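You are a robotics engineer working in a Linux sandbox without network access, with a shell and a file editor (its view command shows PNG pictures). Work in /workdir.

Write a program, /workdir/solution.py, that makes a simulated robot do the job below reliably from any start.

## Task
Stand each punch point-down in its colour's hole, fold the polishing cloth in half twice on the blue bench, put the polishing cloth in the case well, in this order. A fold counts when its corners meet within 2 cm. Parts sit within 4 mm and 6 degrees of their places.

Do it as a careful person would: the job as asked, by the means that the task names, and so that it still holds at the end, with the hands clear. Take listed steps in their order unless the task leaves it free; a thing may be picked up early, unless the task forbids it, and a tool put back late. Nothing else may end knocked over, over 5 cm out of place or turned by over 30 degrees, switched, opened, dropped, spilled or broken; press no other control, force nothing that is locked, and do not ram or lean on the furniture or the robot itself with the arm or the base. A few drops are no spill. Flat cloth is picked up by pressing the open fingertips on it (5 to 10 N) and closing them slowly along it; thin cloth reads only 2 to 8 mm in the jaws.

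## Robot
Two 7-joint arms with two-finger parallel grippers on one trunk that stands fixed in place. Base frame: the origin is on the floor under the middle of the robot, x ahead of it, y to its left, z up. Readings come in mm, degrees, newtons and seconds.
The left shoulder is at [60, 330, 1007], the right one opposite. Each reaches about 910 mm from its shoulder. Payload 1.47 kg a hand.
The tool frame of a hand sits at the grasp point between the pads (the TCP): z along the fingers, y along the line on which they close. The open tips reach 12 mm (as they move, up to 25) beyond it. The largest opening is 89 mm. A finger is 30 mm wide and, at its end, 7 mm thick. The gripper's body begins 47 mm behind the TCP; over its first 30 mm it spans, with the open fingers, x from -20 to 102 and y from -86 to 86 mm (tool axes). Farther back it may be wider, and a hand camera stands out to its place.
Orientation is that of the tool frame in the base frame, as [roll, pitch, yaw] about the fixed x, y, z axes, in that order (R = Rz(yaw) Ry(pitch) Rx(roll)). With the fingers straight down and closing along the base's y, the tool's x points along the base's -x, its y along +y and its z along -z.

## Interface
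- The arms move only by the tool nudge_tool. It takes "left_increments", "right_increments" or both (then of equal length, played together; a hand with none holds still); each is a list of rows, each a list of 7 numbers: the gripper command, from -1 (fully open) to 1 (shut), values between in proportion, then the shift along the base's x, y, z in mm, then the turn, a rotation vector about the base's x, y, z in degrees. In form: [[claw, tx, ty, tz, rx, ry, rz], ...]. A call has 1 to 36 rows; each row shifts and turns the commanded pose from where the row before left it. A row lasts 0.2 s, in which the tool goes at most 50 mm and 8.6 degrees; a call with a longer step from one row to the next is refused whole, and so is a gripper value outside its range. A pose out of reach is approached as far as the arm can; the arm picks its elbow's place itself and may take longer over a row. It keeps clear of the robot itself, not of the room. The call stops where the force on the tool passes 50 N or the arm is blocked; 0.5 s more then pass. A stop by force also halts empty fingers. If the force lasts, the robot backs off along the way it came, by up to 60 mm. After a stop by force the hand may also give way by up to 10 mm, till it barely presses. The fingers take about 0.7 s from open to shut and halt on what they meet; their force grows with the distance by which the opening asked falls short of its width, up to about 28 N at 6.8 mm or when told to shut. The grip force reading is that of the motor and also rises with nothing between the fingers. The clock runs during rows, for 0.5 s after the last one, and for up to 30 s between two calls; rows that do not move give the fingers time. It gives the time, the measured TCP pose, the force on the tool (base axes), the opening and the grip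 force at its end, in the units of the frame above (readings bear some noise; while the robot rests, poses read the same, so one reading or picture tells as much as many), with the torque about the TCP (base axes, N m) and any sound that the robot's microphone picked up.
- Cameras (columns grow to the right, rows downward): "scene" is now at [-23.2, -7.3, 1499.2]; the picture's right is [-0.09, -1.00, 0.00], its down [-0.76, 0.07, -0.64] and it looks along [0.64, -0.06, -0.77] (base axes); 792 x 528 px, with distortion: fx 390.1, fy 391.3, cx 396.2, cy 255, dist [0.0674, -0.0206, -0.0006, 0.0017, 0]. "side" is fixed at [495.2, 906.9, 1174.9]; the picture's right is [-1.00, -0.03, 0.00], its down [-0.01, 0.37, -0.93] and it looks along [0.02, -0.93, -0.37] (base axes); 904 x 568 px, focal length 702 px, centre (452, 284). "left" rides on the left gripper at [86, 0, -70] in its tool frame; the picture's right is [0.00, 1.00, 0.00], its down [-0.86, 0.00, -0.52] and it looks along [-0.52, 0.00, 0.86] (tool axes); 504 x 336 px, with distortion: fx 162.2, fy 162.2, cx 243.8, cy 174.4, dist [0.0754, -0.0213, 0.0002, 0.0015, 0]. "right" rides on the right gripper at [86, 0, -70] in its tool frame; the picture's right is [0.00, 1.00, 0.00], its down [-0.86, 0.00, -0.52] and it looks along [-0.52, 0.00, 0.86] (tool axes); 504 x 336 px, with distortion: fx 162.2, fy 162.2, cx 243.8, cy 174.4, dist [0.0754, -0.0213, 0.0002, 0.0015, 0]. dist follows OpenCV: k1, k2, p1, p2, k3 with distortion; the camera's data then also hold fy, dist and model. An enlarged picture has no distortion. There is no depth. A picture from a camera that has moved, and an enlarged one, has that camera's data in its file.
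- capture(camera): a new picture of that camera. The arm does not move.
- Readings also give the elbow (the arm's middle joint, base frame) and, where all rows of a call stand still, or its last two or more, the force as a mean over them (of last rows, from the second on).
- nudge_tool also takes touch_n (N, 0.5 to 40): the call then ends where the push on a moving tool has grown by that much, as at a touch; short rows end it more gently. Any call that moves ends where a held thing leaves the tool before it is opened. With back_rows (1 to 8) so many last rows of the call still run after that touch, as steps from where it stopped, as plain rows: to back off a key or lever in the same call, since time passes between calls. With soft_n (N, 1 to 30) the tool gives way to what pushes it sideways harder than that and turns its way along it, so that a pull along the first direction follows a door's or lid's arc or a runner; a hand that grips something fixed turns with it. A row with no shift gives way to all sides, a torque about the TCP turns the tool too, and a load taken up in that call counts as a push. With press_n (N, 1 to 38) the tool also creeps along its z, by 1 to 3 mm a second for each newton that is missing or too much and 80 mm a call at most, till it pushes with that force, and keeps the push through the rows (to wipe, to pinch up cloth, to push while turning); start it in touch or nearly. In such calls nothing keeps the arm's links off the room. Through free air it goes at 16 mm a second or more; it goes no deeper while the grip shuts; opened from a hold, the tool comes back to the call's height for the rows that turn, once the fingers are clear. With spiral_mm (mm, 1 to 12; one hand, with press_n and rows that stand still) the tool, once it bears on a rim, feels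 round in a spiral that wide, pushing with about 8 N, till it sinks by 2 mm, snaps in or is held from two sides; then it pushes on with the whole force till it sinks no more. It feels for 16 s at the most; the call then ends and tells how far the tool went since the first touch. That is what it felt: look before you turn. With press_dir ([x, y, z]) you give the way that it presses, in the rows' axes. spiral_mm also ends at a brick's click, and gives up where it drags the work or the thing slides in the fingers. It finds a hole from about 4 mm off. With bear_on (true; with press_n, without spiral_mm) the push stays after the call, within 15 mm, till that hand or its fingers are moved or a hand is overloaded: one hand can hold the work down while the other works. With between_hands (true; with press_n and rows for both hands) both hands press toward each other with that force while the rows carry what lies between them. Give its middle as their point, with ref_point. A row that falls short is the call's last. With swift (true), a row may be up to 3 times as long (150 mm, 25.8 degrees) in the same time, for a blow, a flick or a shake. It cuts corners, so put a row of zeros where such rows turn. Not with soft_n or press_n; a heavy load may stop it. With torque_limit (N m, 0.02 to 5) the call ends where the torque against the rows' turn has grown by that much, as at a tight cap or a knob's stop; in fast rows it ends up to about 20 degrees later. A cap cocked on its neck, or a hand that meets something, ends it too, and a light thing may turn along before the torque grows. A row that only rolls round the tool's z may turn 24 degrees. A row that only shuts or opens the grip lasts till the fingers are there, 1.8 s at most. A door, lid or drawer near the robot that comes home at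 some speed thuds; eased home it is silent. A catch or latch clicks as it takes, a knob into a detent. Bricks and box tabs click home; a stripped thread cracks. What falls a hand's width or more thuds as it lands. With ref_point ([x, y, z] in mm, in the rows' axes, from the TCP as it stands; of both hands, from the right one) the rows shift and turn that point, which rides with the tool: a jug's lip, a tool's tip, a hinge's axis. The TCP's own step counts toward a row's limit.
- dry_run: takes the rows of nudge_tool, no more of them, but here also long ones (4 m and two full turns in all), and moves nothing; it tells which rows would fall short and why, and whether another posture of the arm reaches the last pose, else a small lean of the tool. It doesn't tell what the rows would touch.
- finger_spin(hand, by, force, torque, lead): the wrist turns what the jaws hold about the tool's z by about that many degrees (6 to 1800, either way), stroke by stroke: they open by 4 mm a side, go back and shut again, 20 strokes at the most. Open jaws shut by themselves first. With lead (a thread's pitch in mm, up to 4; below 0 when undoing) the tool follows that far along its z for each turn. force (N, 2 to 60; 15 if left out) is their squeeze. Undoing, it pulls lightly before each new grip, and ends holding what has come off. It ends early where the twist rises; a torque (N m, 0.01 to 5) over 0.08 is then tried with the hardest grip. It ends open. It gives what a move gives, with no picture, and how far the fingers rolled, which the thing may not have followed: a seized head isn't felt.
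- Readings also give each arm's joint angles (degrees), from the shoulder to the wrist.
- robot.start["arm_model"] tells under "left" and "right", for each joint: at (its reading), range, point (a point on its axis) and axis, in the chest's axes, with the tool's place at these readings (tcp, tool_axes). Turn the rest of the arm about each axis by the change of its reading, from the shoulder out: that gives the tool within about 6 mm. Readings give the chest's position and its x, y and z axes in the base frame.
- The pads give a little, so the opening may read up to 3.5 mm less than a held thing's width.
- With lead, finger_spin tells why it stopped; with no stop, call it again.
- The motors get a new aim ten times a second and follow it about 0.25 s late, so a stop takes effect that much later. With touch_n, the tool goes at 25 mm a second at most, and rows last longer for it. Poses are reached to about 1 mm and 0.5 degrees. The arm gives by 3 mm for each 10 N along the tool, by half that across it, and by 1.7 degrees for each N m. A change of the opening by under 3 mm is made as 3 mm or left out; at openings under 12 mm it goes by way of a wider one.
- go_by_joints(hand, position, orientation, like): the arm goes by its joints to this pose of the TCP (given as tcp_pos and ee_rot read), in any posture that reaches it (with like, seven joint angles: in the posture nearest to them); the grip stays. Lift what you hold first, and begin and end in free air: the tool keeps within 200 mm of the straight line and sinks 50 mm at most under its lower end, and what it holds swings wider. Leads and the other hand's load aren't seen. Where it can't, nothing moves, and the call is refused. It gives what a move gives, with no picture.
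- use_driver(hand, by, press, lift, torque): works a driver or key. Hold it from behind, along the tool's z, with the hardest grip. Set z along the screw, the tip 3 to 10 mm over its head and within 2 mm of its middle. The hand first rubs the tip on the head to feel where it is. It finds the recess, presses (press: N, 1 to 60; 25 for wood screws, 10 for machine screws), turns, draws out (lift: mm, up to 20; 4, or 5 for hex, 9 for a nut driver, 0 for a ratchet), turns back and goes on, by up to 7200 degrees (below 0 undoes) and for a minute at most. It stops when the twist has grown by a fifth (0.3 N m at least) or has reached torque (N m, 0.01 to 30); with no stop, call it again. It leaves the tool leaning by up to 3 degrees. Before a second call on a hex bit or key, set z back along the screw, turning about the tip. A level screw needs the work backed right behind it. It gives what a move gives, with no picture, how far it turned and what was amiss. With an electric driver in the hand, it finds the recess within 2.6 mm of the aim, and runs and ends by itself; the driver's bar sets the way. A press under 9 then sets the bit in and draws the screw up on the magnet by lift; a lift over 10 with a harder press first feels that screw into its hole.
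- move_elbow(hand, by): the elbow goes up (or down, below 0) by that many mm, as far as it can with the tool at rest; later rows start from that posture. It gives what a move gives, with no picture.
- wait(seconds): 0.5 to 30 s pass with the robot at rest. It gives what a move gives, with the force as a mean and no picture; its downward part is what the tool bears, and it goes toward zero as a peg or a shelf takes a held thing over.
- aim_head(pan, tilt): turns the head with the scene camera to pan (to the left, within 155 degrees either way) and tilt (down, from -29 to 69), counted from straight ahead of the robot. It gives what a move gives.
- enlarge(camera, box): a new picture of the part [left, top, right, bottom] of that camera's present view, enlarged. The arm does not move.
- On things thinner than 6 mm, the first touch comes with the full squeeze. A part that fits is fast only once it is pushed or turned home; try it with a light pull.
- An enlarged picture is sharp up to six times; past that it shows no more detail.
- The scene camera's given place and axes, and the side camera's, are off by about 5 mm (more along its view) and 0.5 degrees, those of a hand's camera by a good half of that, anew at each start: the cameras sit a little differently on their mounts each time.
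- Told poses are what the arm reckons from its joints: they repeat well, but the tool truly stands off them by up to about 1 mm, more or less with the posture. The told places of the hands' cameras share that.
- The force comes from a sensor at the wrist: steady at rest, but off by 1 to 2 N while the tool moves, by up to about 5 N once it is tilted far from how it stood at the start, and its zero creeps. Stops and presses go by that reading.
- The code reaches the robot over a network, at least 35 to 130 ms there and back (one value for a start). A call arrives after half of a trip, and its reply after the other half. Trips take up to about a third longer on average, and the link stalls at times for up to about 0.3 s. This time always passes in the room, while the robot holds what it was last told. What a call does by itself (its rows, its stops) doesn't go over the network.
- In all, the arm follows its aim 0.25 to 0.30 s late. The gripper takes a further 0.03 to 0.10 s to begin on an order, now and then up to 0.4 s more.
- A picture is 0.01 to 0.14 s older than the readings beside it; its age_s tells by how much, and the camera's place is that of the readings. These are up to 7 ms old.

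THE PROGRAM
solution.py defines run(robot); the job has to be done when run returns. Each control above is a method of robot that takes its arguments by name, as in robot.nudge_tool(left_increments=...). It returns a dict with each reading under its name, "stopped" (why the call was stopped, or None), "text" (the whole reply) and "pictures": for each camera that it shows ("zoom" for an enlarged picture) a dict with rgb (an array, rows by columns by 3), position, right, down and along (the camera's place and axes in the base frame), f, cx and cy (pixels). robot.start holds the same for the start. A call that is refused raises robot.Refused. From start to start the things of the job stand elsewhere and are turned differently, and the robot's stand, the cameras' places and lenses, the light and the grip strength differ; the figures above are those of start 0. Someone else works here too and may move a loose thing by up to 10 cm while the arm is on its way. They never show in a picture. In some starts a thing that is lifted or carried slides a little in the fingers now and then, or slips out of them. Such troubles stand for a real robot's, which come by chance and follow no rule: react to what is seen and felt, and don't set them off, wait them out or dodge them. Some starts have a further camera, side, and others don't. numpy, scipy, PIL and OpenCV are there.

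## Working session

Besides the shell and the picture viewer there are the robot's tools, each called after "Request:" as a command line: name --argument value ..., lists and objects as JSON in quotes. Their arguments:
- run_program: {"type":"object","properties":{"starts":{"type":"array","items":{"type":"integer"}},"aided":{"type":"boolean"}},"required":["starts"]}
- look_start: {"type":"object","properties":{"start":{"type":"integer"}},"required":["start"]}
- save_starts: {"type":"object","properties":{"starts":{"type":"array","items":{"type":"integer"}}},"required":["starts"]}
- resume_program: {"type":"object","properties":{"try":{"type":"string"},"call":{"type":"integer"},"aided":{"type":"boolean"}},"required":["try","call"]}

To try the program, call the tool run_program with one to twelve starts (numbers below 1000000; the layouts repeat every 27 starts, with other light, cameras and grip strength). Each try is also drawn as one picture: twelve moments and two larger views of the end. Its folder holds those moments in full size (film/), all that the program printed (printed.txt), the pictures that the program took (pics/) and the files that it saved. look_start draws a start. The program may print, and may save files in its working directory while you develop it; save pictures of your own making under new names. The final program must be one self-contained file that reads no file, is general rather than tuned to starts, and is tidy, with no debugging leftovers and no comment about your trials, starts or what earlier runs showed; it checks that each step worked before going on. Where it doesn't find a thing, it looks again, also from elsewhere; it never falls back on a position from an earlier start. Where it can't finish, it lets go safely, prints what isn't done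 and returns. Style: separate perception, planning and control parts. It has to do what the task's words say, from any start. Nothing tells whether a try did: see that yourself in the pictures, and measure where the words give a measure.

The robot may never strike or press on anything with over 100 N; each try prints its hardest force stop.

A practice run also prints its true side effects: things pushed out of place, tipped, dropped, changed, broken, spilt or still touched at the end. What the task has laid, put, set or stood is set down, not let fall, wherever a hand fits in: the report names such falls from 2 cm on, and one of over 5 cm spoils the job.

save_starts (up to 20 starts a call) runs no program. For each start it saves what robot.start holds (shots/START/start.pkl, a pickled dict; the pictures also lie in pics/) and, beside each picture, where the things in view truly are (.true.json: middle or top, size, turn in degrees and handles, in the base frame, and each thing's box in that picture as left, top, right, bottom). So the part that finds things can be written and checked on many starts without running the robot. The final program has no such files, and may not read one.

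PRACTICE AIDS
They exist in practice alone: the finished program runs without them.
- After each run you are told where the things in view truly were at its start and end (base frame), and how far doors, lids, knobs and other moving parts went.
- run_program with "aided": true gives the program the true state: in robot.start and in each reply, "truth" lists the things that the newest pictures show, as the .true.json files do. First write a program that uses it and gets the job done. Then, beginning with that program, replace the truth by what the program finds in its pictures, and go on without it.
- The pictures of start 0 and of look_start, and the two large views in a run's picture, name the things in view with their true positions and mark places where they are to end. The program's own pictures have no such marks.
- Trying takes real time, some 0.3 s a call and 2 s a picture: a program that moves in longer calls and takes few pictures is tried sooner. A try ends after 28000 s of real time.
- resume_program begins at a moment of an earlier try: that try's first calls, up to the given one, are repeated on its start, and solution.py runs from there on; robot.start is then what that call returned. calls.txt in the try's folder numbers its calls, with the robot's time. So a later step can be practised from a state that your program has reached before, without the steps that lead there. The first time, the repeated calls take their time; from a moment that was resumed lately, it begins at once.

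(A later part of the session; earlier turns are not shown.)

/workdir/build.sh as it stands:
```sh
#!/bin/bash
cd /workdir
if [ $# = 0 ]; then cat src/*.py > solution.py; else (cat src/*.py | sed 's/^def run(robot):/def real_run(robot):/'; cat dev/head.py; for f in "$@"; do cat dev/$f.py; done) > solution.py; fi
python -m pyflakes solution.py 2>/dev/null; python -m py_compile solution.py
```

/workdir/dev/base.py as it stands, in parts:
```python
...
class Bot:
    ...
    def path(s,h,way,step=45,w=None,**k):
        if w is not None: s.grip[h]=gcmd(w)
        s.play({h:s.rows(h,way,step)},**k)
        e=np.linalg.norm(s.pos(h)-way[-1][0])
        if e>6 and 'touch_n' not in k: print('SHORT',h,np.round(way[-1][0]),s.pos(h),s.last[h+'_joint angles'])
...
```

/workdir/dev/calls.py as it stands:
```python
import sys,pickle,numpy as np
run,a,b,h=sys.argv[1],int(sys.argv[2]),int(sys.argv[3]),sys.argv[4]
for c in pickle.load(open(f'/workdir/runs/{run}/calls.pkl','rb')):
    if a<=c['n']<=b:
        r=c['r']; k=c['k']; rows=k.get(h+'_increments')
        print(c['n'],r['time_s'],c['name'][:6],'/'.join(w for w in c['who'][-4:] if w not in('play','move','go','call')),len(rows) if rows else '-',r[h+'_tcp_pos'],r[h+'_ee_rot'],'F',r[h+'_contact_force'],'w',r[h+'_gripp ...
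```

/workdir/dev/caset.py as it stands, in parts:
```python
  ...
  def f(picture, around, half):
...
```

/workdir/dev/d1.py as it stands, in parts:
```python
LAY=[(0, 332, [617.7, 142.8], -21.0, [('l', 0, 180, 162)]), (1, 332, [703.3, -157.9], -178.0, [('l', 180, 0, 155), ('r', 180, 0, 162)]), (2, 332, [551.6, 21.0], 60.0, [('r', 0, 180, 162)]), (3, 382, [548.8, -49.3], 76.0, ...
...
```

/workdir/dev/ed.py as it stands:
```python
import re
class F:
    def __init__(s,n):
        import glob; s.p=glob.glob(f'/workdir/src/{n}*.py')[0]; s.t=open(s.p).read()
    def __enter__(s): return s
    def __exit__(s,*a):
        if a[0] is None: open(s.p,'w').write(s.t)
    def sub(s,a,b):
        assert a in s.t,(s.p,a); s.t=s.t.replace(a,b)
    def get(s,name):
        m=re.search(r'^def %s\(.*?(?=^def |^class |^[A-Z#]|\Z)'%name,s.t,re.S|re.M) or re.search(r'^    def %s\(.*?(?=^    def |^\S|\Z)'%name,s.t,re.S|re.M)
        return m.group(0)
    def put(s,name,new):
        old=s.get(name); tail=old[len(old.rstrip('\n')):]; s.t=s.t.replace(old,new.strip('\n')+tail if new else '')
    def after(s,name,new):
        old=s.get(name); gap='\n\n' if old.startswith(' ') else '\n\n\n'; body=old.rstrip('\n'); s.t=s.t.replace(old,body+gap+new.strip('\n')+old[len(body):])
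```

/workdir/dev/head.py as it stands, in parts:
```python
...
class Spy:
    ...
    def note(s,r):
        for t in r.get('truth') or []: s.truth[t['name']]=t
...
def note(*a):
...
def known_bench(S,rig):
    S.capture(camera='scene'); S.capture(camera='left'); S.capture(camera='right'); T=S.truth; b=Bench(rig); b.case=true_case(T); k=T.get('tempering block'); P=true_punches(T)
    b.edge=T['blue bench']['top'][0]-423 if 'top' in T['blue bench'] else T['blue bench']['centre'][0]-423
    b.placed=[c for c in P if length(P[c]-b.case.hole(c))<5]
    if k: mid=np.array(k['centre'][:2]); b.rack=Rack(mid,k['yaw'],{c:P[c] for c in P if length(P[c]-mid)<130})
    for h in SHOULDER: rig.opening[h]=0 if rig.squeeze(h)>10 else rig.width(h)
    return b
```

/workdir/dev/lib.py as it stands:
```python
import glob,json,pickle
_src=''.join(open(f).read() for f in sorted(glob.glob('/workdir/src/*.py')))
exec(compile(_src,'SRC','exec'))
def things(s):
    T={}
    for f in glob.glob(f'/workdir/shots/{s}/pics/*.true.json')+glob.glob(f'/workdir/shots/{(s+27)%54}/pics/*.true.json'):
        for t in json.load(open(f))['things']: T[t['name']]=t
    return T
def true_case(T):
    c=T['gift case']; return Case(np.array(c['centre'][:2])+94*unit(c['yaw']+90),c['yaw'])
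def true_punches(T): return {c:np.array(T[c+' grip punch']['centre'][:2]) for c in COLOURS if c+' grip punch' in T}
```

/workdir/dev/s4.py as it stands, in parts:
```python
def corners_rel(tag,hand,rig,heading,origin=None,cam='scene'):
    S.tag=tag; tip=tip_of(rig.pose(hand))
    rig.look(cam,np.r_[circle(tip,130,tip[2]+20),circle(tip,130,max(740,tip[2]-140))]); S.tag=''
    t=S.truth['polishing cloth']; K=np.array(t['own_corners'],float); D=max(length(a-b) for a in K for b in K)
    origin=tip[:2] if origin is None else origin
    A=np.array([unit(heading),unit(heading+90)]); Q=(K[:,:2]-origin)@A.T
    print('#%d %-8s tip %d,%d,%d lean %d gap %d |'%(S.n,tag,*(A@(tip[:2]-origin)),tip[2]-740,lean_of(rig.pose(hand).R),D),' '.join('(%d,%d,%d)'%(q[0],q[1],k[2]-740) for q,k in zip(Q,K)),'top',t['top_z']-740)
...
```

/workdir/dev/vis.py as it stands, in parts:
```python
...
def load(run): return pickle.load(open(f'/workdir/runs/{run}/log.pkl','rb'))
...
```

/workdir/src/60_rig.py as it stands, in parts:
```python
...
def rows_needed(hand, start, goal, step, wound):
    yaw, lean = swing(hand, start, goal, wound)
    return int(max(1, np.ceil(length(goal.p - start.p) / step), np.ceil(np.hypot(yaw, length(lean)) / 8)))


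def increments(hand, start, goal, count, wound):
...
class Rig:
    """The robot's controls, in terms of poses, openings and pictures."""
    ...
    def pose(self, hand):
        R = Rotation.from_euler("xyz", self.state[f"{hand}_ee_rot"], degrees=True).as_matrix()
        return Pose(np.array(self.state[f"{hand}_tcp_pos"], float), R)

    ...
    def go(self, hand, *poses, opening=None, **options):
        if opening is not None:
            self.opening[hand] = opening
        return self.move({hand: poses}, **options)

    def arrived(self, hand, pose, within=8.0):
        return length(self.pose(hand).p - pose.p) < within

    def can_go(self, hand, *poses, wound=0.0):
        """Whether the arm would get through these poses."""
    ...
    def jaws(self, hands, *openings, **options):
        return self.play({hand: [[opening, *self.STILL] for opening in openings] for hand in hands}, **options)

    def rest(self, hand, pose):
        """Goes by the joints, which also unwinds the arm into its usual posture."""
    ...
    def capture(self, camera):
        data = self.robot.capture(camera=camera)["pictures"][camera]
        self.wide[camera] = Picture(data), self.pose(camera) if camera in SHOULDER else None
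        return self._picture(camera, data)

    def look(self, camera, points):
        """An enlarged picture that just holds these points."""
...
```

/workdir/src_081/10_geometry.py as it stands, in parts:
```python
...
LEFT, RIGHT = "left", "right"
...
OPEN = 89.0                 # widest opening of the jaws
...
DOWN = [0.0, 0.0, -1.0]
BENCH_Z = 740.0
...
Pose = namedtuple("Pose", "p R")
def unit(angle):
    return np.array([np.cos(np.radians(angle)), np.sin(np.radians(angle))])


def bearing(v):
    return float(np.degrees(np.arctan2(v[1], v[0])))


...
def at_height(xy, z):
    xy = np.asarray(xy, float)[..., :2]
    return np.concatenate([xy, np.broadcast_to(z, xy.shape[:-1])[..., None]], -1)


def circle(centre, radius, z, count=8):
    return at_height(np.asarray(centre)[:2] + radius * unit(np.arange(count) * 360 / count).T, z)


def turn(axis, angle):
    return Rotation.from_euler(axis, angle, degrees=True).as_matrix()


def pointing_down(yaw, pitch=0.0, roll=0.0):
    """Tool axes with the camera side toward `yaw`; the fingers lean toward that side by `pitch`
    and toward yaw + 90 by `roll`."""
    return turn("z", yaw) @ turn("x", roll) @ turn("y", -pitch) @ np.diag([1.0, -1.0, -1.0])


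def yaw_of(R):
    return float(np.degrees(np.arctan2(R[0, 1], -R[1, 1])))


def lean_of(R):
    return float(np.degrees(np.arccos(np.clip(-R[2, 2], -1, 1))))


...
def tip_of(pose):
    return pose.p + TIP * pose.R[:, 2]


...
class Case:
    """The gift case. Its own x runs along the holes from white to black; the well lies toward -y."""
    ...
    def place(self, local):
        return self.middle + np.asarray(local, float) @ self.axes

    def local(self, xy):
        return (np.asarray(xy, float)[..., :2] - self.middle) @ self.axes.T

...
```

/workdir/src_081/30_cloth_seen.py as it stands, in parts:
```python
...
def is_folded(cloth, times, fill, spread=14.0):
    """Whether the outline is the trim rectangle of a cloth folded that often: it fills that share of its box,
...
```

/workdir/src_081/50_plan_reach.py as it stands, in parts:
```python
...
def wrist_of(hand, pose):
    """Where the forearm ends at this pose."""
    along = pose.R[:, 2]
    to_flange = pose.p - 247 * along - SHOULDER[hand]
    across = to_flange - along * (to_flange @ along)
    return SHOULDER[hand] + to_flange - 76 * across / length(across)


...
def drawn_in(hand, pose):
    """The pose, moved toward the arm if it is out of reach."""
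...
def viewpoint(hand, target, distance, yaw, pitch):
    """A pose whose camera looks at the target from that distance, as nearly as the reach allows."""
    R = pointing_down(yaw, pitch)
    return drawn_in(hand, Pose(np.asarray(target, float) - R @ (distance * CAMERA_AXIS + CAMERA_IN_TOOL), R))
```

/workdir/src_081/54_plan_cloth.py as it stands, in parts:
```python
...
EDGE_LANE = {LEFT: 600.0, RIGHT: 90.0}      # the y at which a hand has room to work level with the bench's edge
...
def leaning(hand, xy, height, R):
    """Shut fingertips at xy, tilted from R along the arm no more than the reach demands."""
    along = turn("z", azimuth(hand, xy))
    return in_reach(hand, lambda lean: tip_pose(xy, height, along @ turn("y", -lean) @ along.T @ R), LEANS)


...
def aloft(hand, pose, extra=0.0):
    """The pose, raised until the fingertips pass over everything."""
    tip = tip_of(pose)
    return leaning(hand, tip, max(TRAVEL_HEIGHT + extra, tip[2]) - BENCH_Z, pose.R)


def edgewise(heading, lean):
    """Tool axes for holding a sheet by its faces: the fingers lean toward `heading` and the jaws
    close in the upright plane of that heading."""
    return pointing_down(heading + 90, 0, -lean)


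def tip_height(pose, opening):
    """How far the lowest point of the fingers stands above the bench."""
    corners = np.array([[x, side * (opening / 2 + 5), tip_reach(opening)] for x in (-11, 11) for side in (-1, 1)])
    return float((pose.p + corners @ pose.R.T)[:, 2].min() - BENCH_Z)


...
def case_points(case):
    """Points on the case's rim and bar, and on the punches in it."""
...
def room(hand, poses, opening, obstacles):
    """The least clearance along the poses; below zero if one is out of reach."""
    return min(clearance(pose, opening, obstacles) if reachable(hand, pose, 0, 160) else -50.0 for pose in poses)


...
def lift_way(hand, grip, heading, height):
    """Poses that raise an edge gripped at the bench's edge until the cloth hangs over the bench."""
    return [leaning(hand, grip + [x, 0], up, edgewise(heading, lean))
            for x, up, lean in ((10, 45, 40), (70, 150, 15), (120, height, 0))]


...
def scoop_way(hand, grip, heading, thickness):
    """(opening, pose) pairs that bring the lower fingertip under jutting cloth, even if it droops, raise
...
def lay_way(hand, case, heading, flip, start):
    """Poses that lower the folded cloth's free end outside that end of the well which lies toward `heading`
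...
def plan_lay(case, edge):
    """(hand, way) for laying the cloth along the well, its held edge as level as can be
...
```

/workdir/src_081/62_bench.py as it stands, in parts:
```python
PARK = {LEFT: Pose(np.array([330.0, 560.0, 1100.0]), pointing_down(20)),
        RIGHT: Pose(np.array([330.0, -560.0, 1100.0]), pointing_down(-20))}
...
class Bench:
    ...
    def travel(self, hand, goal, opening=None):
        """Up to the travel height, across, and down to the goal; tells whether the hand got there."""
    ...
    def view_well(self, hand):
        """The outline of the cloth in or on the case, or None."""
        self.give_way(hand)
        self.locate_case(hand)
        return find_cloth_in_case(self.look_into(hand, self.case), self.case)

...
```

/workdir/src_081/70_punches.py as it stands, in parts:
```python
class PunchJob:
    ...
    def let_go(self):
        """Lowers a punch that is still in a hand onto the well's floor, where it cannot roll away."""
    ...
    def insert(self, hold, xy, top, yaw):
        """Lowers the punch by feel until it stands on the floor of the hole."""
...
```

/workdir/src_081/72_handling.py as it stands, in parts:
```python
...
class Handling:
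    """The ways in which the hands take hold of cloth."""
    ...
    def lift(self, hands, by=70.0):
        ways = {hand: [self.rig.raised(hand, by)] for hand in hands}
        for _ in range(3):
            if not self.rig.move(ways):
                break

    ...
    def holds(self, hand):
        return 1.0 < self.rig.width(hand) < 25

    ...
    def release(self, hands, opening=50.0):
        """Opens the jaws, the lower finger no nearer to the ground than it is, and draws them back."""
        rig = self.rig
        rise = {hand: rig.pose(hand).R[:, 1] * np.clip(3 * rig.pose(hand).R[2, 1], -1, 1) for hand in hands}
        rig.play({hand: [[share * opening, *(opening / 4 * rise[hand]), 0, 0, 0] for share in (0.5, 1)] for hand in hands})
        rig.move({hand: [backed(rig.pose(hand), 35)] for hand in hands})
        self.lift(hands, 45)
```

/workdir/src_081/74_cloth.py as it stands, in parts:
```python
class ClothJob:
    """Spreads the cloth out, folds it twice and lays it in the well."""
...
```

```bash
cd /workdir; python - <<'E'
t=open('dev/d1.py').read().split('def trial')[0]
open('dev/d2.py','w').write(t+'''
def trial(S):
    rig=Rig(S); hand=RIGHT
    def dry(way):
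        rows=[]
        for a,c in zip((rig.pose(hand),*way),way):
            rows+=[[0.0,*map(float,r)] for r in increments(hand,a,c,-(-rows_needed(hand,a,c,150,0)//3),0)]
        t=S.dry_run(**{hand+'_increments':rows})['text']
        return 'OK' if 'every row is in reach' in t else t[:230]
    J=lambda:([round(j) for j in rig.state[hand+'_joint angles']],rig.state[hand+'_elbow'],rig.state['time_s'])
    rig.rest(LEFT,PARK[LEFT])
    for s,like in ((5,[0,-10,0,100,0,90,0]),(5,[-45,60,60,100,0,30,0]),(5,[-45,60,60,100,-30,30,-140]),(8,[0,-10,0,100,0,90,0]),(8,None)):
        _,edge,mid,ang,plans=LAY[s]; h,heading,flip,start=plans[0]
        case=Case(mid,ang); way=lay_way(hand,case,heading,flip,start); grip=np.array([min(edge-6,400),EDGE_LANE[hand]])
        sc=scoop_way(hand,grip,0,8)
        rig.rest(hand,PARK[hand]); up=lambda p:Pose(p.p+[0,0,90],p.R)
        rig.go(hand,aloft(hand,sc[0][1]),up(sc[-1][1]),*lift_way(hand,np.array([edge-6,EDGE_LANE[hand]]),0,290)[1:],opening=0)
        print(s,'lifted',J())
        if like is None:
            a=drawn_in(hand,Pose(rig.pose(hand).p,pointing_down(yaw_of(rig.pose(hand).R)))); b=Pose(a.p,pointing_down(yaw_of(way[0].R)))
            print(' upright',a.p,dry([a,b]+way)); continue
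        rig.state=S.go_by_joints(hand=hand,position=way[0].p.tolist(),orientation=Rotation.from_matrix(way[0].R).as_euler('xyz',degrees=True).tolist(),like=like)
        print(' ',like,J(),dry(way[1:]))
        if s==5:
            rig.go(hand,*[Pose(p.p+[0,0,max(0,BENCH_Z+175-tip_of(p)[2])],p.R) for p in way[1:]],step=25); print('   raised way',J(),[l for l in rig.state['text'].split('\\n') if 'reach' in l])
            rig.go(hand,aloft(hand,rig.pose(hand),60))
''')
E
./build.sh d2
```

```text
(no output)
```

Request:
run_program --starts '[8]' --aided true

```text
start 8: the program ran to its end; ended at 86 s after 26 calls; force stops 0; side effects: none; picture: runs/083_start8/film.png
truly, at the start (base frame, mm): gift case middle [686.0, -80.0, 771.0], turned 92.0 degrees; white grip punch middle [738.0, -380.0, 802.0], turned -80.0 degrees; yellow grip punch middle [615.0, -401.0, 804.0], turned -80.0 degrees; orange grip punch middle [799.0, -369.0, 806.0], turned -80.0 degrees; red grip punch middle [677.0, -390.0, 808.0], turned -80.0 degrees; pink grip punch middle [829.0, -364.0, 810.0], turned -80.0 degrees; purple grip punch middle [585.0, -406.0, 812.0], turned -80.0 degrees; blue grip punch middle [707.0, -385.0, 814.0], turned -80.0 degrees; green grip punch middle [768.0, -374.0, 816.0], turned -80.0 degrees; black grip punch middle [646.0, -395.0, 818.0], turned -80.0 degrees; polishing cloth middle [677.0, 242.0, 758.0], its own corners [[698.0, 310.0, 741.0], [770.0, 245.0, 741.0], [744.0, 148.0, 744.0], [597.0, 285.0, 741.0]], 35% lying open; blue bench top [855.0, 50.0, 740.0], turned -90.0 degrees; case well top [705.0, -79.0, 746.0], turned 92.0 degrees; tempering block middle [707.0, -385.0, 771.0], turned 10.0 degrees
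truly, at the end (base frame, mm): gift case middle [686.0, -80.0, 771.0], turned 92.0 degrees; white grip punch middle [738.0, -380.0, 802.0], turned -80.0 degrees; yellow grip punch middle [615.0, -401.0, 804.0], turned -80.0 degrees; orange grip punch middle [799.0, -369.0, 806.0], turned -80.0 degrees; red grip punch middle [677.0, -390.0, 808.0], turned -80.0 degrees; pink grip punch middle [829.0, -364.0, 810.0], turned -80.0 degrees; purple grip punch middle [585.0, -406.0, 812.0], turned -80.0 degrees; blue grip punch middle [707.0, -385.0, 814.0], turned -80.0 degrees; green grip punch middle [768.0, -374.0, 816.0], turned -80.0 degrees; black grip punch middle [646.0, -395.0, 818.0], turned -80.0 degrees; polishing cloth middle [677.0, 242.0, 758.0], its own corners [[698.0, 310.0, 741.0], [770.0, 245.0, 741.0], [744.0, 148.0, 744.0], [597.0, 285.0, 741.0]], 35% lying open; blue bench top [855.0, 50.0, 740.0], turned -90.0 degrees; case well top [705.0, -79.0, 746.0], turned 92.0 degrees
5 lifted ([-112, -31, 143, 66, 19, 88, -56], [161.1, -168.2, 1235.2], 13.8)
  [0, -10, 0, 100, 0, 90, 0] ([-14, 86, 113, 68, -79, 71, -112], [354.2, -352.0, 1046.0], 17.6) OK
   raised way ([-51, 95, 103, 103, -74, 66, -118], [282.9, -525.9, 992.0], 22.0) []
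5 lifted ([-113, -32, 143, 65, 18, 89, -56], [163.1, -166.9, 1234.1], 33.1)
  [-45, 60, 60, 100, 0, 30, 0] ([-18, 65, 85, 70, -44, 53, -121], [332.1, -361.1, 1125.0], 37.1) OK
   raised way ([-53, 71, 86, 105, -46, 46, -130], [267.9, -522.0, 1100.1], 42.2) []
5 lifted ([-113, -32, 144, 64, 18, 89, -56], [164.0, -167.0, 1234.1], 53.0)
  [-45, 60, 60, 100, -30, 30, -140] ([-14, 54, 69, 71, -22, 48, -131], [314.1, -345.1, 1162.0], 57.0) OK
   raised way ([-52, 56, 77, 107, -25, 37, -142], [253.9, -493.1, 1162.8], 62.1) []
8 lifted ([-120, -32, 150, 64, 17, 82, -58], [180.9, -174.9, 1229.9], 73.2)
  [0, -10, 0, 100, 0, 90, 0] ([17, 41, 4, 60, 47, 65, -1], [281.3, -260.1, 1194.1], 76.9) OK
8 lifted ([-120, -33, 150, 63, 16, 82, -57], [182.1, -174.0, 1229.9], 85.7)
 upright [ 512.76004548   62.01708285 1054.4       ] OK
sim 85.7 real 127 calls 26
```

```bash
cd /workdir; cp src_081/60_rig.py src/60_rig.py; python dev/calls.py 081_start231 287 301 left; tail -22 runs/081_start231/calls.txt | cut -c1-150; cat dev/s4.py; cat src/30_cloth_seen.py | sed -n 60,140p; grep -h -A1 "cloth well" runs/075_*/printed.txt runs/081_*/printed.txt | grep folded | tr '\n' ' '
```

```text
287 483.1 nudge_ travel 17 [267.8, 601.5, 869.8] [110.0, 0.2, 89.5] F [-0.6, -0.3, -0.1] w 88.9 0.1 
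288 485.1 nudge_ scoop 7 [319.4, 599.8, 747.5] [110.0, 0.2, 89.4] F [-0.2, 0.3, -0.8] w 69.9 0.1 
289 487.3 nudge_ do/stow/scoop 8 [301.4, 599.9, 756.8] [109.9, -0.1, 89.5] F [0.1, -0.1, -0.4] w 5.7 25.8 
290 495.5 nudge_ stow 36 [706.5, 30.4, 1048.7] [137.2, 0.1, 82.7] F [-0.1, 0.1, -0.9] w 5.3 25.7 
291 497.1 nudge_ stow 1 [719.3, 4.6, 1049.5] [135.0, 0.1, 82.3] F [0.4, -0.2, -0.8] w 5.3 25.7 
292 498.7 nudge_ travel 1 [720.5, 2.2, 1047.1] [135.0, 0.1, 82.3] F [-0.4, -0.1, -0.5] w 5.3 25.8 
293 500.9 nudge_ stow 7 [736.3, 0.6, 901.8] [122.0, -0.1, 82.2] F [-0.4, 0.0, -0.7] w 5.3 26.0 
294 504.9 nudge_ stow 17 [530.3, 30.4, 779.0] [137.7, 0.0, 82.7] F [0.1, -0.5, 1.8] w 5.3 25.7 
295 505.9 nudge_ do/stow/release 2 [547.1, 27.6, 792.8] [137.8, -0.2, 82.7] F [-0.6, -0.2, -0.7] w 49.8 0.0 
296 506.7 nudge_ stow/release 1 [524.4, 30.8, 819.3] [137.8, -0.2, 82.7] F [0.2, -0.3, -0.2] w 49.8 0.0 
297 507.5 nudge_ release/lift 1 [524.1, 30.5, 864.6] [137.8, -0.2, 82.6] F [-0.3, 0.0, 0.1] w 49.8 0.1 
298 511.9 nudge_ travel 18 [551.4, 81.8, 1034.5] [-179.8, -15.1, -31.4] F [-0.4, -0.4, -0.1] w 49.8 0.0 
300 513.1 nudge_ travel 1 [553.1, 81.3, 1034.9] [179.9, -14.7, -31.8] F [-0.4, -0.6, -0.3] w 49.8 0.0 
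282 474.6 s nudge_tool
283 475.7 s nudge_tool
284 476.6 s nudge_tool
285 478.8 s nudge_tool
286 478.8 s enlarge
287 483.1 s nudge_tool
288 485.1 s nudge_tool
289 487.3 s nudge_tool
290 495.5 s nudge_tool
291 497.1 s nudge_tool
292 498.7 s nudge_tool
293 500.9 s nudge_tool
294 504.9 s nudge_tool
295 505.9 s nudge_tool
296 506.7 s nudge_tool
297 507.5 s nudge_tool
298 511.9 s nudge_tool
299 511.9 s enlarge
300 513.1 s nudge_tool
301 513.2 s enlarge
302 514.1 s nudge_tool
303 518.0 s go_by_joints

def corners_rel(tag,hand,rig,heading,origin=None,cam='scene'):
    S.tag=tag; tip=tip_of(rig.pose(hand))
    rig.look(cam,np.r_[circle(tip,130,tip[2]+20),circle(tip,130,max(740,tip[2]-140))]); S.tag=''
    t=S.truth['polishing cloth']; K=np.array(t['own_corners'],float); D=max(length(a-b) for a in K for b in K)
    origin=tip[:2] if origin is None else origin
    A=np.array([unit(heading),unit(heading+90)]); Q=(K[:,:2]-origin)@A.T
    print('#%d %-8s tip %d,%d,%d lean %d gap %d |'%(S.n,tag,*(A@(tip[:2]-origin)),tip[2]-740,lean_of(rig.pose(hand).R),D),' '.join('(%d,%d,%d)'%(q[0],q[1],k[2]-740) for q,k in zip(Q,K)),'top',t['top_z']-740)
def trial(S):
    rig=Rig(S); bench=b=known_bench(S,rig); hands=Handling(rig); job=ClothJob(rig,b); job.folds=2
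    try: rig.capture('side'); cam='side'
    except S.Refused: cam='scene'
    hand,way=plan_lay(b.case,b.edge); W=b.case.well; h=bearing(tip_of(way[2])[:2]-W)
    grip=tip_of(rig.pose(hand))[:2]; corners_rel('held',hand,rig,0,grip,cam)
    rig.go(hand,*lift_way(hand,grip,0,290),way[0],step=30); b.travel(hand,way[0]); corners_rel('over2',hand,rig,h,W,cam)
    for i,p in enumerate(way[1:]):
        if i in(1,2):
            q=way[i]; rig.go(hand,Pose((p.p+q.p)/2,p.R),step=20); corners_rel('half',hand,rig,h,W,cam)
        rig.go(hand,p,step=20); corners_rel('st%d'%(i+1),hand,rig,h,W,cam)
    hands.release([hand]); corners_rel('let go',hand,rig,h,W,cam)
        return Box(np.array(centre), angle + 90 * quarters, np.roll(size, quarters))

    def lengthwise(self):
        """That rectangle with its own x along its longer sides."""
        box = self.box()
        return box if box.size[0] > box.size[1] else self.box(wrap(box.angle + 90, 180))

    def extreme(self, direction):
        return self.points[np.argmax(self.points @ unit(direction))]


def outline_of(view, mask):
    contour = view.contour(ndimage.binary_opening(mask, iterations=2))
    if contour is None or cv2.contourArea(contour.astype(np.float32)) < 0.06 * CLOTH_SIDE ** 2:
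        return None
    return Outline(contour)


def hidden_by(solid, picture, view, z):
    """Mask of what a convex solid covers of the view, which is drawn at height z."""
    drop = (solid[:, 2:] - z) / (picture.position[2] - solid[:, 2:])
    return view.inside(solid[:, :2] + drop * (solid[:, :2] - picture.position[:2]))


def find_cloth(picture, around, half, case):
    """Outline of the cloth on the bench near `around`. What the case covers is left out."""
    view = TopView(picture, around, half, BENCH_Z + 2, cell=max(0.5, half / 400))
    solid = np.r_[at_height(case.corners, BENCH_Z + 2), at_height(case.corners, WELL_RIM),
                  at_height(case.bar, HOLE_TOP)]
    covered = ndimage.binary_dilation(hidden_by(solid, picture, view, BENCH_Z + 2), iterations=int(5 / view.cell))
    return outline_of(view, is_cloth(view) & ~covered)


def find_cloth_in_case(picture, case):
    """Outline of the cloth if it lies in or on the case; else None."""
    view = TopView(picture, case.well, 300, HOLE_FLOOR + 4, cell=0.75)
    label = np.r_[at_height(case.bar[2:], HOLE_FLOOR + 4), at_height(case.bar[2:], HOLE_TOP)]
    cloth = outline_of(view, is_cloth(view) & ~hidden_by(label, picture, view, HOLE_FLOOR + 4))
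    return cloth if cloth is not None and case.beyond_case(cloth.points).min() < -12 else None


def is_flat(cloth):
    """Whether the outline is the full square, with no corner tucked in."""
    angle = cloth.box().angle
    corners = np.array([cloth.extreme(angle + 45 + 90 * k) for k in range(4)])
    sides = np.linalg.norm(corners - np.roll(corners, 1, 0), axis=1)
    note("flat?", "%.3f" % (cloth.area / CLOTH_SIDE ** 2), sides)
    return cloth.area > 0.915 * CLOTH_SIDE ** 2 and sides.min() > CLOTH_SIDE - 22


def is_folded(cloth, times, fill, spread=14.0):
    """Whether the outline is the trim rectangle of a cloth folded that often: it fills that share of its box,
    which is less than `spread` too large. Layers that miss one another by 2 cm would widen or notch it."""
    size = np.sort(cloth.box().size)
    excess = size - [CLOTH_SIDE / 2, CLOTH_SIDE / times]
    note("folded?", excess, "%.3f" % (cloth.area / size.prod()))
    return -8 < excess.min() and excess.max() < spread and cloth.area > fill * size.prod()


def middle_line(cloth, angle):
    """(centre, angle, length) of the line that halves the flat cloth, square to about that angle."""
    left, right = ((cloth.extreme(angle + side * 45) + cloth.extreme(angle + side * 135)) / 2 for side in (1, -1))
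    return (left + right) / 2, bearing(left - right) - 90, length(left - right)


def far_side(cloth, origin, heading):
    """How far from `origin` the middle of the outline's side toward `heading` lies."""
    along, across = np.array([unit(heading), unit(heading + 90)]) @ (cloth.points - origin).T
    along = along[np.abs(across) < max(45, np.abs(across).min() + 1)]
    return float(np.median(along[along > along.max() - 30]))


def find_bench_edge(picture, around, half):
    """The x of the bench's near edge."""
    view = TopView(picture, around, half, BENCH_Z, cell=half / 150)
    seen = view.rgb.sum(-1) > 0
    blue = ((unlike_bench(view.rgb) < 0.5) & seen).sum(1) / np.maximum(seen.sum(1), 1)
    rise = ndimage.gaussian_filter1d(blue, 3, order=1)
    return float(view.xy[np.argmax(rise), 0, 0]) if blue.max() - blue.min() > 0.4 else None
#301 522 folded? [5.5, 9.3] 0.963 #278 504 folded? [7.1, 9.5] 0.953 #294 497 folded? [6.5, 7.0] 0.964 #285 483 folded? [5.6, 6.0] 0.969 #352 647 folded? [9.6, 10.4] 0.959 #279 473 folded? [5.8, 9.8] 0.959 #283 494 folded? [4.2, 7.8] 0.968 #290 514 folded? [8.4, 9.6] 0.960 #281 489 folded? [6.1, 8.6] 0.971 #293 484 folded? [5.2, 6.3] 0.961 #290 509 folded? [4.7, 8.2] 0.973 #280 504 folded? [8.1, 10.9] 0.953 #290 520 folded? [8.2, 8.3] 0.961 #283 479 folded? [7.9, 9.0] 0.962 #313 575 folded? [8.7, 13.7] 0.938 #532 1047 folded? [10.9, 18.1] 0.929 #707 1407 folded? [9.6, 11.5] 0.955 #275 475 folded? [7.2, 7.5] 0.962 #301 513 folded? [7.3, 8.5] 0.951 #287 494 folded? [7.0, 9.3] 0.963 #277 499 folded? [7.9, 9.0] 0.968 #285 497 folded? [5.3, 9.2] 0.969 #279 477 folded? [6.0, 10.3] 0.968 #401 678 folded? [4.1, 4.4] 0.980 
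```

```bash
cd /workdir; python - <<'E'
import sys; sys.path.insert(0,'dev')
from ed import F
with F('54') as f:
    f.put('lay_way','''
def along_well(hand, case, heading, flip, stations, aside=0.0):
    """Poses at stations (along, height, lean) on a line through the well's middle, or `aside` of it on the camera's
    side. The fingers lean toward `heading` (in the case's frame); a flip of 180 degrees turns the hand over."""
    heading += case.angle
    origin = case.well + aside * unit(heading + 90 + flip)
    return [leaning(hand, origin + along * unit(heading), height, edgewise(heading, lean) @ turn("z", flip))
            for along, height, lean in stations]


def lay_way(hand, case, heading, flip, start):
    """Poses that lower the folded cloth's free end outside one end of the well and draw it in over the wall,
    so that all its layers trail; set down upright, a corner would buckle."""
    return along_well(hand, case, heading, flip, [
        (start - 20, 290, 45), (start, 205, 55), (start, 148, 58), (112, 141, 56), (86, 114, 54), (58, 77, 50),
        (0, 40, 44), (-30, 26, 42), (-52, 19, 42)])


def stroke_way(hand, case, heading, flip):
    """Poses that stroke down the loose end of the crease that was held, which may be left standing up."""
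    return along_well(hand, case, heading, flip, [(-20, 80, 32), (-20, 36, 28), (-42, 26, 25), (-58, 22, 25)], 46)
''')
    f.put('plan_lay','''
def plan_lays(case, edge):
    """The ways to lay the cloth along the well that leave the hand room, the best first: with the held edge
    as level as can be and the fingers leaning toward the free end."""
    obstacles, choices = case_points(case), []
    passage = obstacles[obstacles[:, 1] > EDGE_LANE[RIGHT] - 100, 0].min(initial=np.inf) - edge
    toll = {LEFT: 0, RIGHT: 9 + max(0, 135 - passage) + max(0, 320 - edge)}

    def rate(hand, heading, flip, start):
        way = lay_way(hand, case, heading, flip, start)
        skew = max(np.degrees(np.arcsin(abs(pose.R[2, 0]))) for pose in way[1:])
        upright = 42 - np.degrees(np.arcsin(way[-1].R[:2, 2] @ unit(case.angle + heading)))
        wrist = min(np.linalg.norm(obstacles - wrist_of(hand, pose), axis=1).min() for pose in way)
        free = min(room(hand, way, 0, obstacles), wrist - 75)
        cost = skew + upright / 2 + 6 * max(0, 8 - free) + toll[hand] + flip / 60 - 0.6 * start
        return cost, free, Lay(hand, way, stroke_way(hand, case, heading, flip))

    for manner in product((LEFT, RIGHT), (0, 180), (0, 180)):
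        choices.append(min((rate(*manner, start) for start in (162, 155, 148, 141)), key=itemgetter(0)))
    choices.sort(key=itemgetter(0))
    return [lay for rank, (_, free, lay) in enumerate(choices) if rank == 0 or free > 5]
''')
    f.sub("min(choices, key=lambda choice: choice[0])","min(choices, key=itemgetter(0))")
    f.sub('''FOLD_ANGLE = -55.0          # the way that one of its sides then faces
''','''FOLD_ANGLE = -55.0          # the way that one of its sides then faces

Lay = namedtuple("Lay", "hand way stroke")
''')
    f.after('lift_way','''
def upright_turn(hand, start, goal):
    """Poses that turn the hand from one yaw to the other while it points down, which spares its reach."""
    spot = drawn_in(hand, Pose(start.p, pointing_down(yaw_of(start.R))))
    return [spot, Pose(spot.p, pointing_down(yaw_of(goal.R)))]
''')
with F('10') as f:
    f.sub("from itertools import combinations, product\n","from itertools import combinations, product\nfrom operator import itemgetter\n")
with F('72') as f:
    f.after('iron','''
    def stroke(self, hand, way):
        """Strokes a flap down with the shut fingertips and presses it."""
        rig = self.rig
        rig.go(hand, way[0], opening=0)
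        if not rig.go(hand, *way[1:], step=14) and rig.arrived(hand, way[-1]):
            rig.jaws([hand], *[0] * 6, press_n=9, press_dir=DOWN)
        self.lift([hand], 60)
''')
    f.after('scoop','''
    def lay(self, hand, way):
        """Takes hanging cloth along the way, from a posture in which the arm gets through it; tells whether it did."""
        rig = self.rig
        detours = [[], upright_turn(hand, rig.pose(hand), way[0])]
        detour = next((poses for poses in detours if rig.can_go(hand, *poses, *way)), None)
        if detour is not None:
            rig.go(hand, *detour, way[0], step=30)
        for attempt in range(2):
            if attempt or not rig.arrived(hand, way[0]):
                note("by joints", attempt)
                rig.rest(hand, way[0])
            if not self.holds(hand):
                break
            rig.go(hand, *way[:3], step=25)
            rig.go(hand, *way[3:], step=18)
            if rig.arrived(hand, way[-1]):
                return True
            rig.go(hand, aloft(hand, rig.pose(hand), 105), step=30)
        return False
''')
with F('74') as f:
    f.sub('''        hand, way = plan_lay(bench.case, bench.edge)
''','''        lays = plan_lays(bench.case, bench.edge)
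        hand, way, stroke = lays[self.mislaid % len(lays)]
''')
    f.sub('''        rig.go(hand, *lift_way(hand, grip, square.angle, 290), way[0], step=30)
        if hands.holds(hand) and bench.travel(hand, way[0]):
            rig.go(hand, *way[1:3], step=25)
            rig.go(hand, *way[3:], step=18)
        if not rig.arrived(hand, way[-1]):
            self.let_go()
        hands.release([hand])
''','''        rig.go(hand, *lift_way(hand, grip, square.angle, 290), step=30)
        if hands.lay(hand, way):
            hands.release([hand])
            if room(hand, stroke, 0, case_points(bench.case)) > 6:
                hands.stroke(hand, stroke)
        elif hands.holds(hand):
            self.mislaid += 1
            self.let_go()
''')
    f.sub('''        self.begun = False

''','''        self.mislaid = 0        # how often the arm has not got through the way into the well
        self.begun = False

''')
E
python - <<'E'
import sys; sys.path.insert(0,'dev')
exec(open('dev/lib.py').read())
for s in range(27):
    T=things(s); case=true_case(T); b=T['blue bench']; edge=(b['top'] if 'top' in b else b['centre'])[0]-423
    L=plan_lays(case,edge); l=L[0]
    print(s,len(L),l.hand,'room %.1f'%room(l.hand,l.stroke,0,case_points(case)),'lean',[round(lean_of(p.R)) for p in l.stroke],case.local(tip_of(l.stroke[-1])).round(),'tip %.1f'%tip_height(l.stroke[-1],0), 'rel %.1f'%room(l.hand,[Pose(l.stroke[-1].p-[0,0,10],l.stroke[-1].R)],0,case_points(case)))
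E
cat > dev/s6.py <<'E'
def trial(S):
    rig=Rig(S); b=known_bench(S,rig); hands=Handling(rig); job=ClothJob(rig,b); job.folds=2
    try: rig.capture('side'); cam='side'
    except S.Refused: cam='scene'
    hand,way,stroke=plan_lays(b.case,b.edge)[0]; W=b.case.well; h=bearing(tip_of(way[2])[:2]-W)
    corners_rel('held',hand,rig,h,W,cam)
    hands.release([hand]); corners_rel('let go',hand,rig,h,W,cam)
    hands.stroke(hand,stroke); corners_rel('stroked',hand,rig,h,W,cam)
    c=b.view_well(hand); print(is_folded(c,2,0.943,19)); corners_rel('end',hand,rig,h,W,cam)
E
sed -n '1,/^def trial/p' dev/s4.py | grep -v '^def trial' > dev/cr.py; ./build.sh cr s6
```

```text
0 4 left room 35.1 lean [32, 28, 25, 25] [ -58. -159.] tip 20.6 rel 25.2
1 2 right room 35.1 lean [32, 28, 25, 25] [  58. -159.] tip 20.6 rel 25.2
2 1 right room 35.1 lean [32, 28, 25, 25] [ -58. -159.] tip 20.6 rel 25.2
3 2 left room 33.7 lean [38, 34, 30, 30] [  58. -159.] tip 18.3 rel 25.7
4 2 right room 35.1 lean [32, 28, 25, 25] [  58. -159.] tip 20.6 rel 25.2
5 3 right room 35.1 lean [32, 28, 25, 25] [  58. -159.] tip 20.6 rel 25.2
6 3 left room 35.1 lean [32, 28, 25, 25] [  58. -159.] tip 20.6 rel 25.2
7 1 right room 35.1 lean [32, 28, 25, 25] [ -58. -159.] tip 20.6 rel 25.2
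8 1 right room 35.3 lean [34, 30, 27, 26] [ -58. -159.] tip 19.7 rel 27.4
9 1 right room 34.0 lean [38, 34, 31, 31] [ -58. -159.] tip 17.2 rel 26.5
10 1 right room 35.1 lean [32, 28, 25, 25] [ -58. -159.] tip 20.6 rel 25.2
11 4 left room 35.1 lean [32, 28, 25, 25] [ -58. -159.] tip 20.6 rel 25.2
12 2 left room 34.2 lean [37, 33, 30, 29] [  58. -159.] tip 18.3 rel 26.2
13 4 left room 35.1 lean [32, 28, 25, 25] [  58. -159.] tip 20.6 rel 25.2
14 3 left room 35.1 lean [32, 28, 25, 25] [ -58. -159.] tip 20.6 rel 25.2
15 4 left room 35.1 lean [32, 28, 25, 25] [  58. -159.] tip 20.6 rel 25.2
16 2 left room 35.1 lean [32, 28, 25, 25] [  58. -159.] tip 20.6 rel 25.2
17 1 right room 35.1 lean [32, 28, 25, 25] [ -58. -159.] tip 20.6 rel 25.2
18 4 left room 35.1 lean [32, 28, 25, 25] [  58. -159.] tip 20.6 rel 25.2
19 4 left room 35.1 lean [32, 28, 25, 25] [ -58. -159.] tip 20.6 rel 25.2
20 3 left room 35.1 lean [32, 28, 25, 25] [  58. -159.] tip 20.6 rel 25.2
21 2 left room 35.1 lean [32, 28, 25, 25] [  58. -159.] tip 20.6 rel 25.2
22 4 left room 35.1 lean [32, 28, 25, 25] [  58. -159.] tip 20.6 rel 25.2
23 1 right room 35.1 lean [32, 28, 25, 25] [ -58. -159.] tip 20.6 rel 25.2
24 4 left room 35.1 lean [32, 28, 25, 25] [ -58. -159.] tip 20.6 rel 25.2
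25 1 right room 35.1 lean [32, 28, 25, 25] [  58. -159.] tip 20.6 rel 25.2
26 3 right room 35.1 lean [32, 28, 25, 25] [  58. -159.] tip 20.6 rel 25.2
```

```bash
cd /workdir; python - <<'E'
import sys; sys.path.insert(0,'dev')
from ed import F
with F('72') as f:
    f.sub('''            rig.go(hand, *way[:3], step=25)
            rig.go(hand, *way[3:], step=18)
''','''            for part, step in ((way[:1], 25), (way[1:3], 25), (way[3:], 18)):
                rig.go(hand, *part, step=step)
''')
E
./build.sh cr s6
```

```text
(no output)
```

Request:
resume_program --try "081_start231" --call 294 --aided true

```text
start 231: the program ran to its end; ended at 521 s after 20 calls; force stops 0; side effects: none; picture: runs/084_start231/film.png
truly, at the start (base frame, mm): gift case middle [594.0, 2.0, 771.0], turned 172.0 degrees; white grip punch middle [614.0, -276.0, 802.0], turned -72.0 degrees; yellow grip punch middle [496.0, -313.0, 804.0], turned -72.0 degrees; orange grip punch middle [674.0, -257.0, 806.0], turned -72.0 degrees; red grip punch middle [555.0, -295.0, 808.0], turned -72.0 degrees; pink grip punch middle [703.0, -248.0, 810.0], turned -72.0 degrees; purple grip punch middle [467.0, -323.0, 812.0], turned -72.0 degrees; blue grip punch middle [585.0, -285.0, 814.0], turned -72.0 degrees; green grip punch middle [644.0, -266.0, 816.0], turned -72.0 degrees; black grip punch middle [526.0, -304.0, 818.0], turned -72.0 degrees; polishing cloth middle [478.0, 325.0, 758.0], its own corners [[505.0, 393.0, 742.0], [584.0, 325.0, 753.0], [535.0, 239.0, 749.0], [368.0, 356.0, 741.0]], 37% lying open; blue bench top [755.0, 150.0, 740.0], turned -90.0 degrees; case well top [596.0, 21.0, 746.0], turned 172.0 degrees; tempering block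 middle [585.0, -285.0, 771.0], turned 18.0 degrees
truly, at the end (base frame, mm): gift case middle [594.0, 2.0, 771.0], turned 172.0 degrees; white grip punch middle [704.0, -108.0, 802.0], turned -79.0 degrees; yellow grip punch middle [674.0, -104.0, 804.0], turned -56.0 degrees; orange grip punch middle [643.0, -100.0, 806.0], turned -64.0 degrees; red grip punch middle [612.0, -95.0, 808.0], turned -64.0 degrees; pink grip punch middle [581.0, -92.0, 810.0], turned -65.0 degrees; purple grip punch middle [551.0, -87.0, 812.0], turned -55.0 degrees; blue grip punch middle [520.0, -83.0, 814.0], turned -64.0 degrees; green grip punch middle [490.0, -79.0, 816.0], turned -64.0 degrees; black grip punch middle [458.0, -75.0, 818.0], turned -49.0 degrees; polishing cloth middle [600.0, 23.0, 752.0], its own corners [[673.0, 84.0, 751.0], [685.0, 77.0, 749.0], [683.0, 78.0, 747.0], [679.0, 63.0, 747.0]], 27% lying open; blue bench top [755.0, 150.0, 740.0], turned -90.0 degrees; case well top [596.0, 21.0, 746.0], turned 172.0 degrees; tempering block middle [585.0, -285.0, 771.0], turned 18.0 degrees
#5 held     tip -50,0,20 lean 42 gap 22 | (66,74,11) (79,67,9) (77,68,7) (74,53,7) top 46.0
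#9 let go   tip -56,0,105 lean 42 gap 22 | (66,73,11) (78,67,9) (77,68,7) (75,53,7) top 46.0
#14 stroked  tip -58,46,66 lean 25 gap 22 | (66,73,11) (79,67,9) (77,68,7) (75,53,7) top 46.0
#17 519 case [581.9, -94.4] 172.4
#19 521 folded? [7.1, 8.3] 0.954
True
#20 end      tip -45,47,269 lean 14 gap 22 | (66,73,11) (79,67,9) (77,68,7) (75,53,7) top 46.0
sim 520.8 real 64 calls 20
```

```bash
cd /workdir; ls runs/084_start231/pics | head -30; python - <<'E'
import pickle,cv2,numpy as np
L=pickle.load(open('runs/084_start231/log.pkl','rb'))
ims=[]
for e in L:
    print(e['n'],e['tag'],e['cam'],e['pic']['rgb'].shape)
    if e['tag'] in('held','let go','stroked','end'): ims.append(cv2.resize(e['pic']['rgb'],(800,int(800*e['pic']['rgb'].shape[0]/e['pic']['rgb'].shape[1]))))
h=max(i.shape[0] for i in ims); ims=[np.pad(i,((0,h-i.shape[0]),(0,0),(0,0))) for i in ims]
cv2.imwrite('v/a.png',np.vstack([np.hstack(ims[:2]),np.hstack(ims[2:4])])[...,::-1])
E
python dev/calls.py 084_start231 5 16 left
```

```text
337_scene.json
337_scene.png
338_left.json
338_left.png
339_right.json
339_right.png
340_side.json
340_side.png
341_zoom.json
341_zoom.png
345_zoom.json
345_zoom.png
350_zoom.json
350_zoom.png
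352_left.json
352_left.png
353_zoom.json
353_zoom.png
355_zoom.json
355_zoom.png
356_zoom.json
356_zoom.png
1 known_bench scene (528, 792, 3)
2 known_bench left (336, 504, 3)
3 known_bench right (336, 504, 3)
4 trial side (568, 904, 3)
5 held side (568, 904, 3)
9 let go side (568, 904, 3)
14 stroked side (568, 904, 3)
16 look_into left (336, 504, 3)
17 look_into left (332, 504, 3)
19 look_into left (332, 504, 3)
20 end side (568, 904, 3)
6 506.9 nudge_ run/trial/release 2 [547.7, 27.6, 793.2] [137.8, -0.3, 82.7] F [-0.2, -0.1, -0.4] w 49.8 0.1 
7 507.7 nudge_ trial/release 1 [524.8, 31.4, 819.0] [137.8, -0.2, 82.7] F [-0.5, 0.3, -0.9] w 49.8 0.1 
8 508.5 nudge_ release/lift 1 [523.8, 31.0, 864.4] [137.9, 0.0, 82.5] F [-0.4, 0.0, -0.5] w 49.8 0.0 
10 510.1 nudge_ stroke 2 [570.6, 70.5, 841.1] [148.0, -0.1, 82.2] F [-0.4, -0.3, -0.5] w 0.0 21.2 
11 512.4 nudge_ stroke 8 [535.3, 76.2, 784.1] [155.2, 0.0, 82.0] F [-0.1, -0.2, -0.3] w 0.0 20.8 
12 514.1 nudge_ trial/stroke/jaws 6 [537.0, 75.1, 775.4] [154.8, 0.1, 82.0] F [-2.0, 0.9, 9.2] w 0.0 20.9 
13 515.1 nudge_ stroke/lift 2 [534.9, 76.0, 829.2] [154.8, 0.1, 82.0] F [-0.3, 0.4, 0.0] w 0.0 20.9 
15 519.4 nudge_ travel 18 [551.7, 82.4, 1035.5] [-179.8, -15.3, -31.5] F [-0.2, 0.0, -0.6] w 0.0 21.2 
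```

View /workdir/v/a.png

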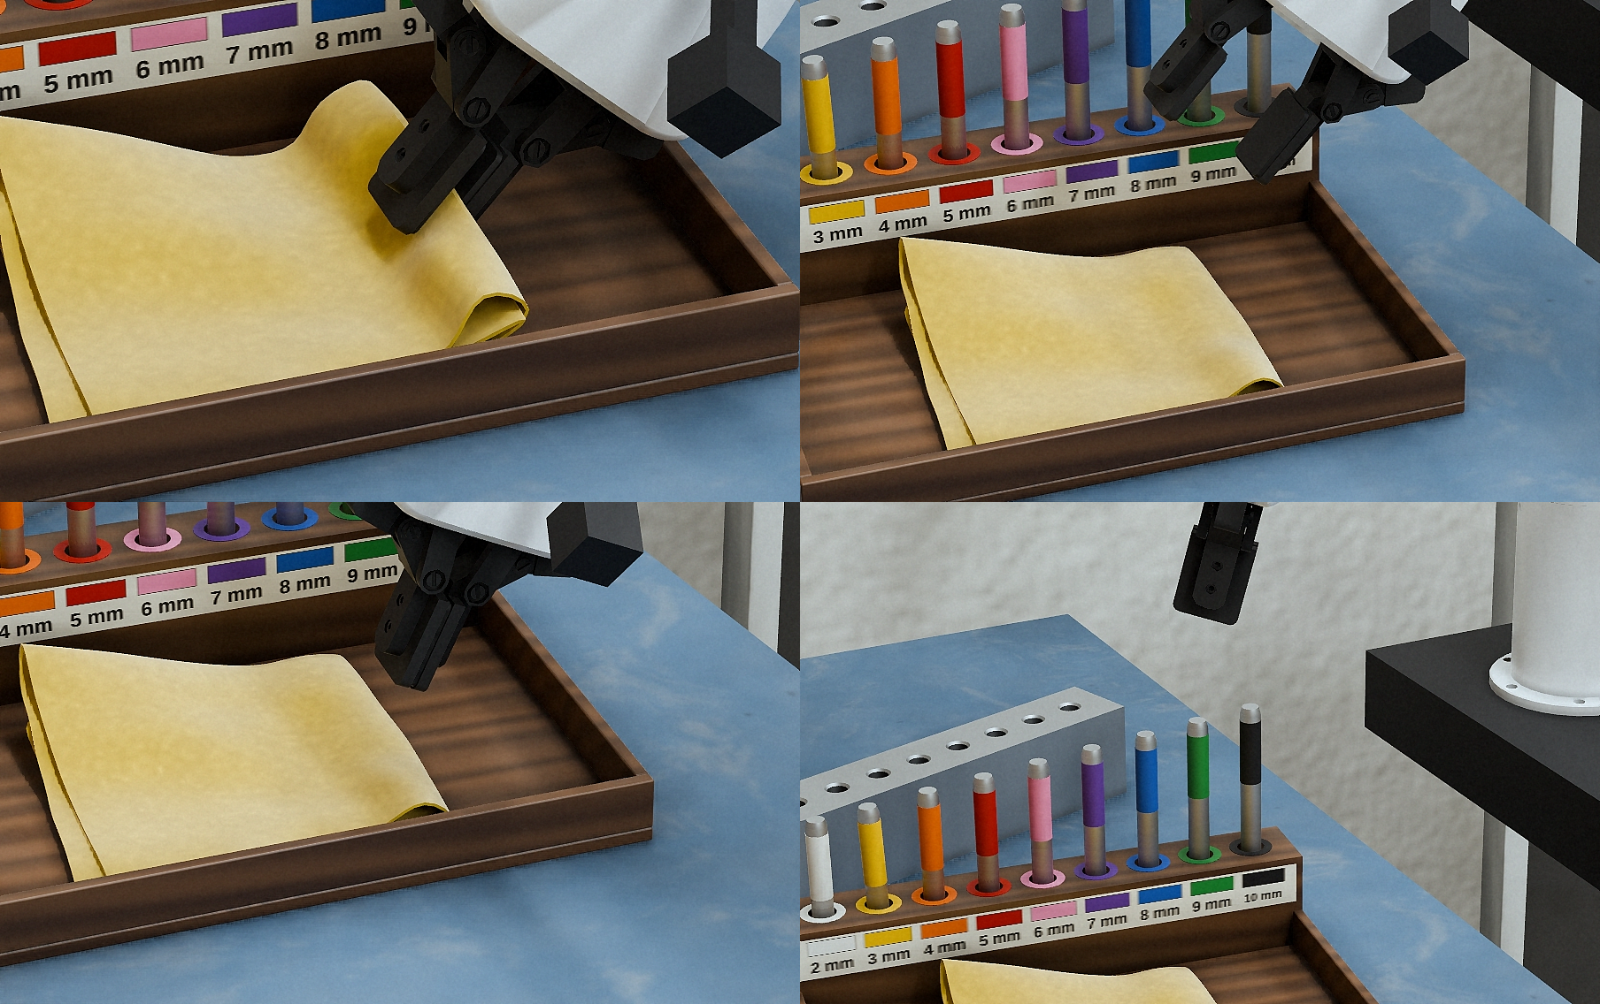

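```bash
cd /workdir; cat > dev/s7.py <<'E'
def trial(S):
    rig=Rig(S); b=known_bench(S,rig); hands=Handling(rig); job=ClothJob(rig,b); job.folds=2
    rig.capture('side')
    hand,way,stroke=plan_lays(b.case,b.edge)[0]; W=b.case.well; h=bearing(tip_of(way[2])[:2]-W)
    hands.release([hand])
    c=b.case.place([-70,-45]); S.tag='peek'
    rig.look('side',circle(c,60,765))
    rig.look('scene',circle(c,80,765))
    b.travel(hand,viewpoint(hand,at_height(c,760),200,-120,20),OPEN); rig.look(hand,circle(c,70,765))
    b.travel(hand,viewpoint(hand,at_height(c,760),230,-50,30),OPEN); rig.look(hand,circle(c,70,765))
E
./build.sh cr s7
```

```text
(no output)
```

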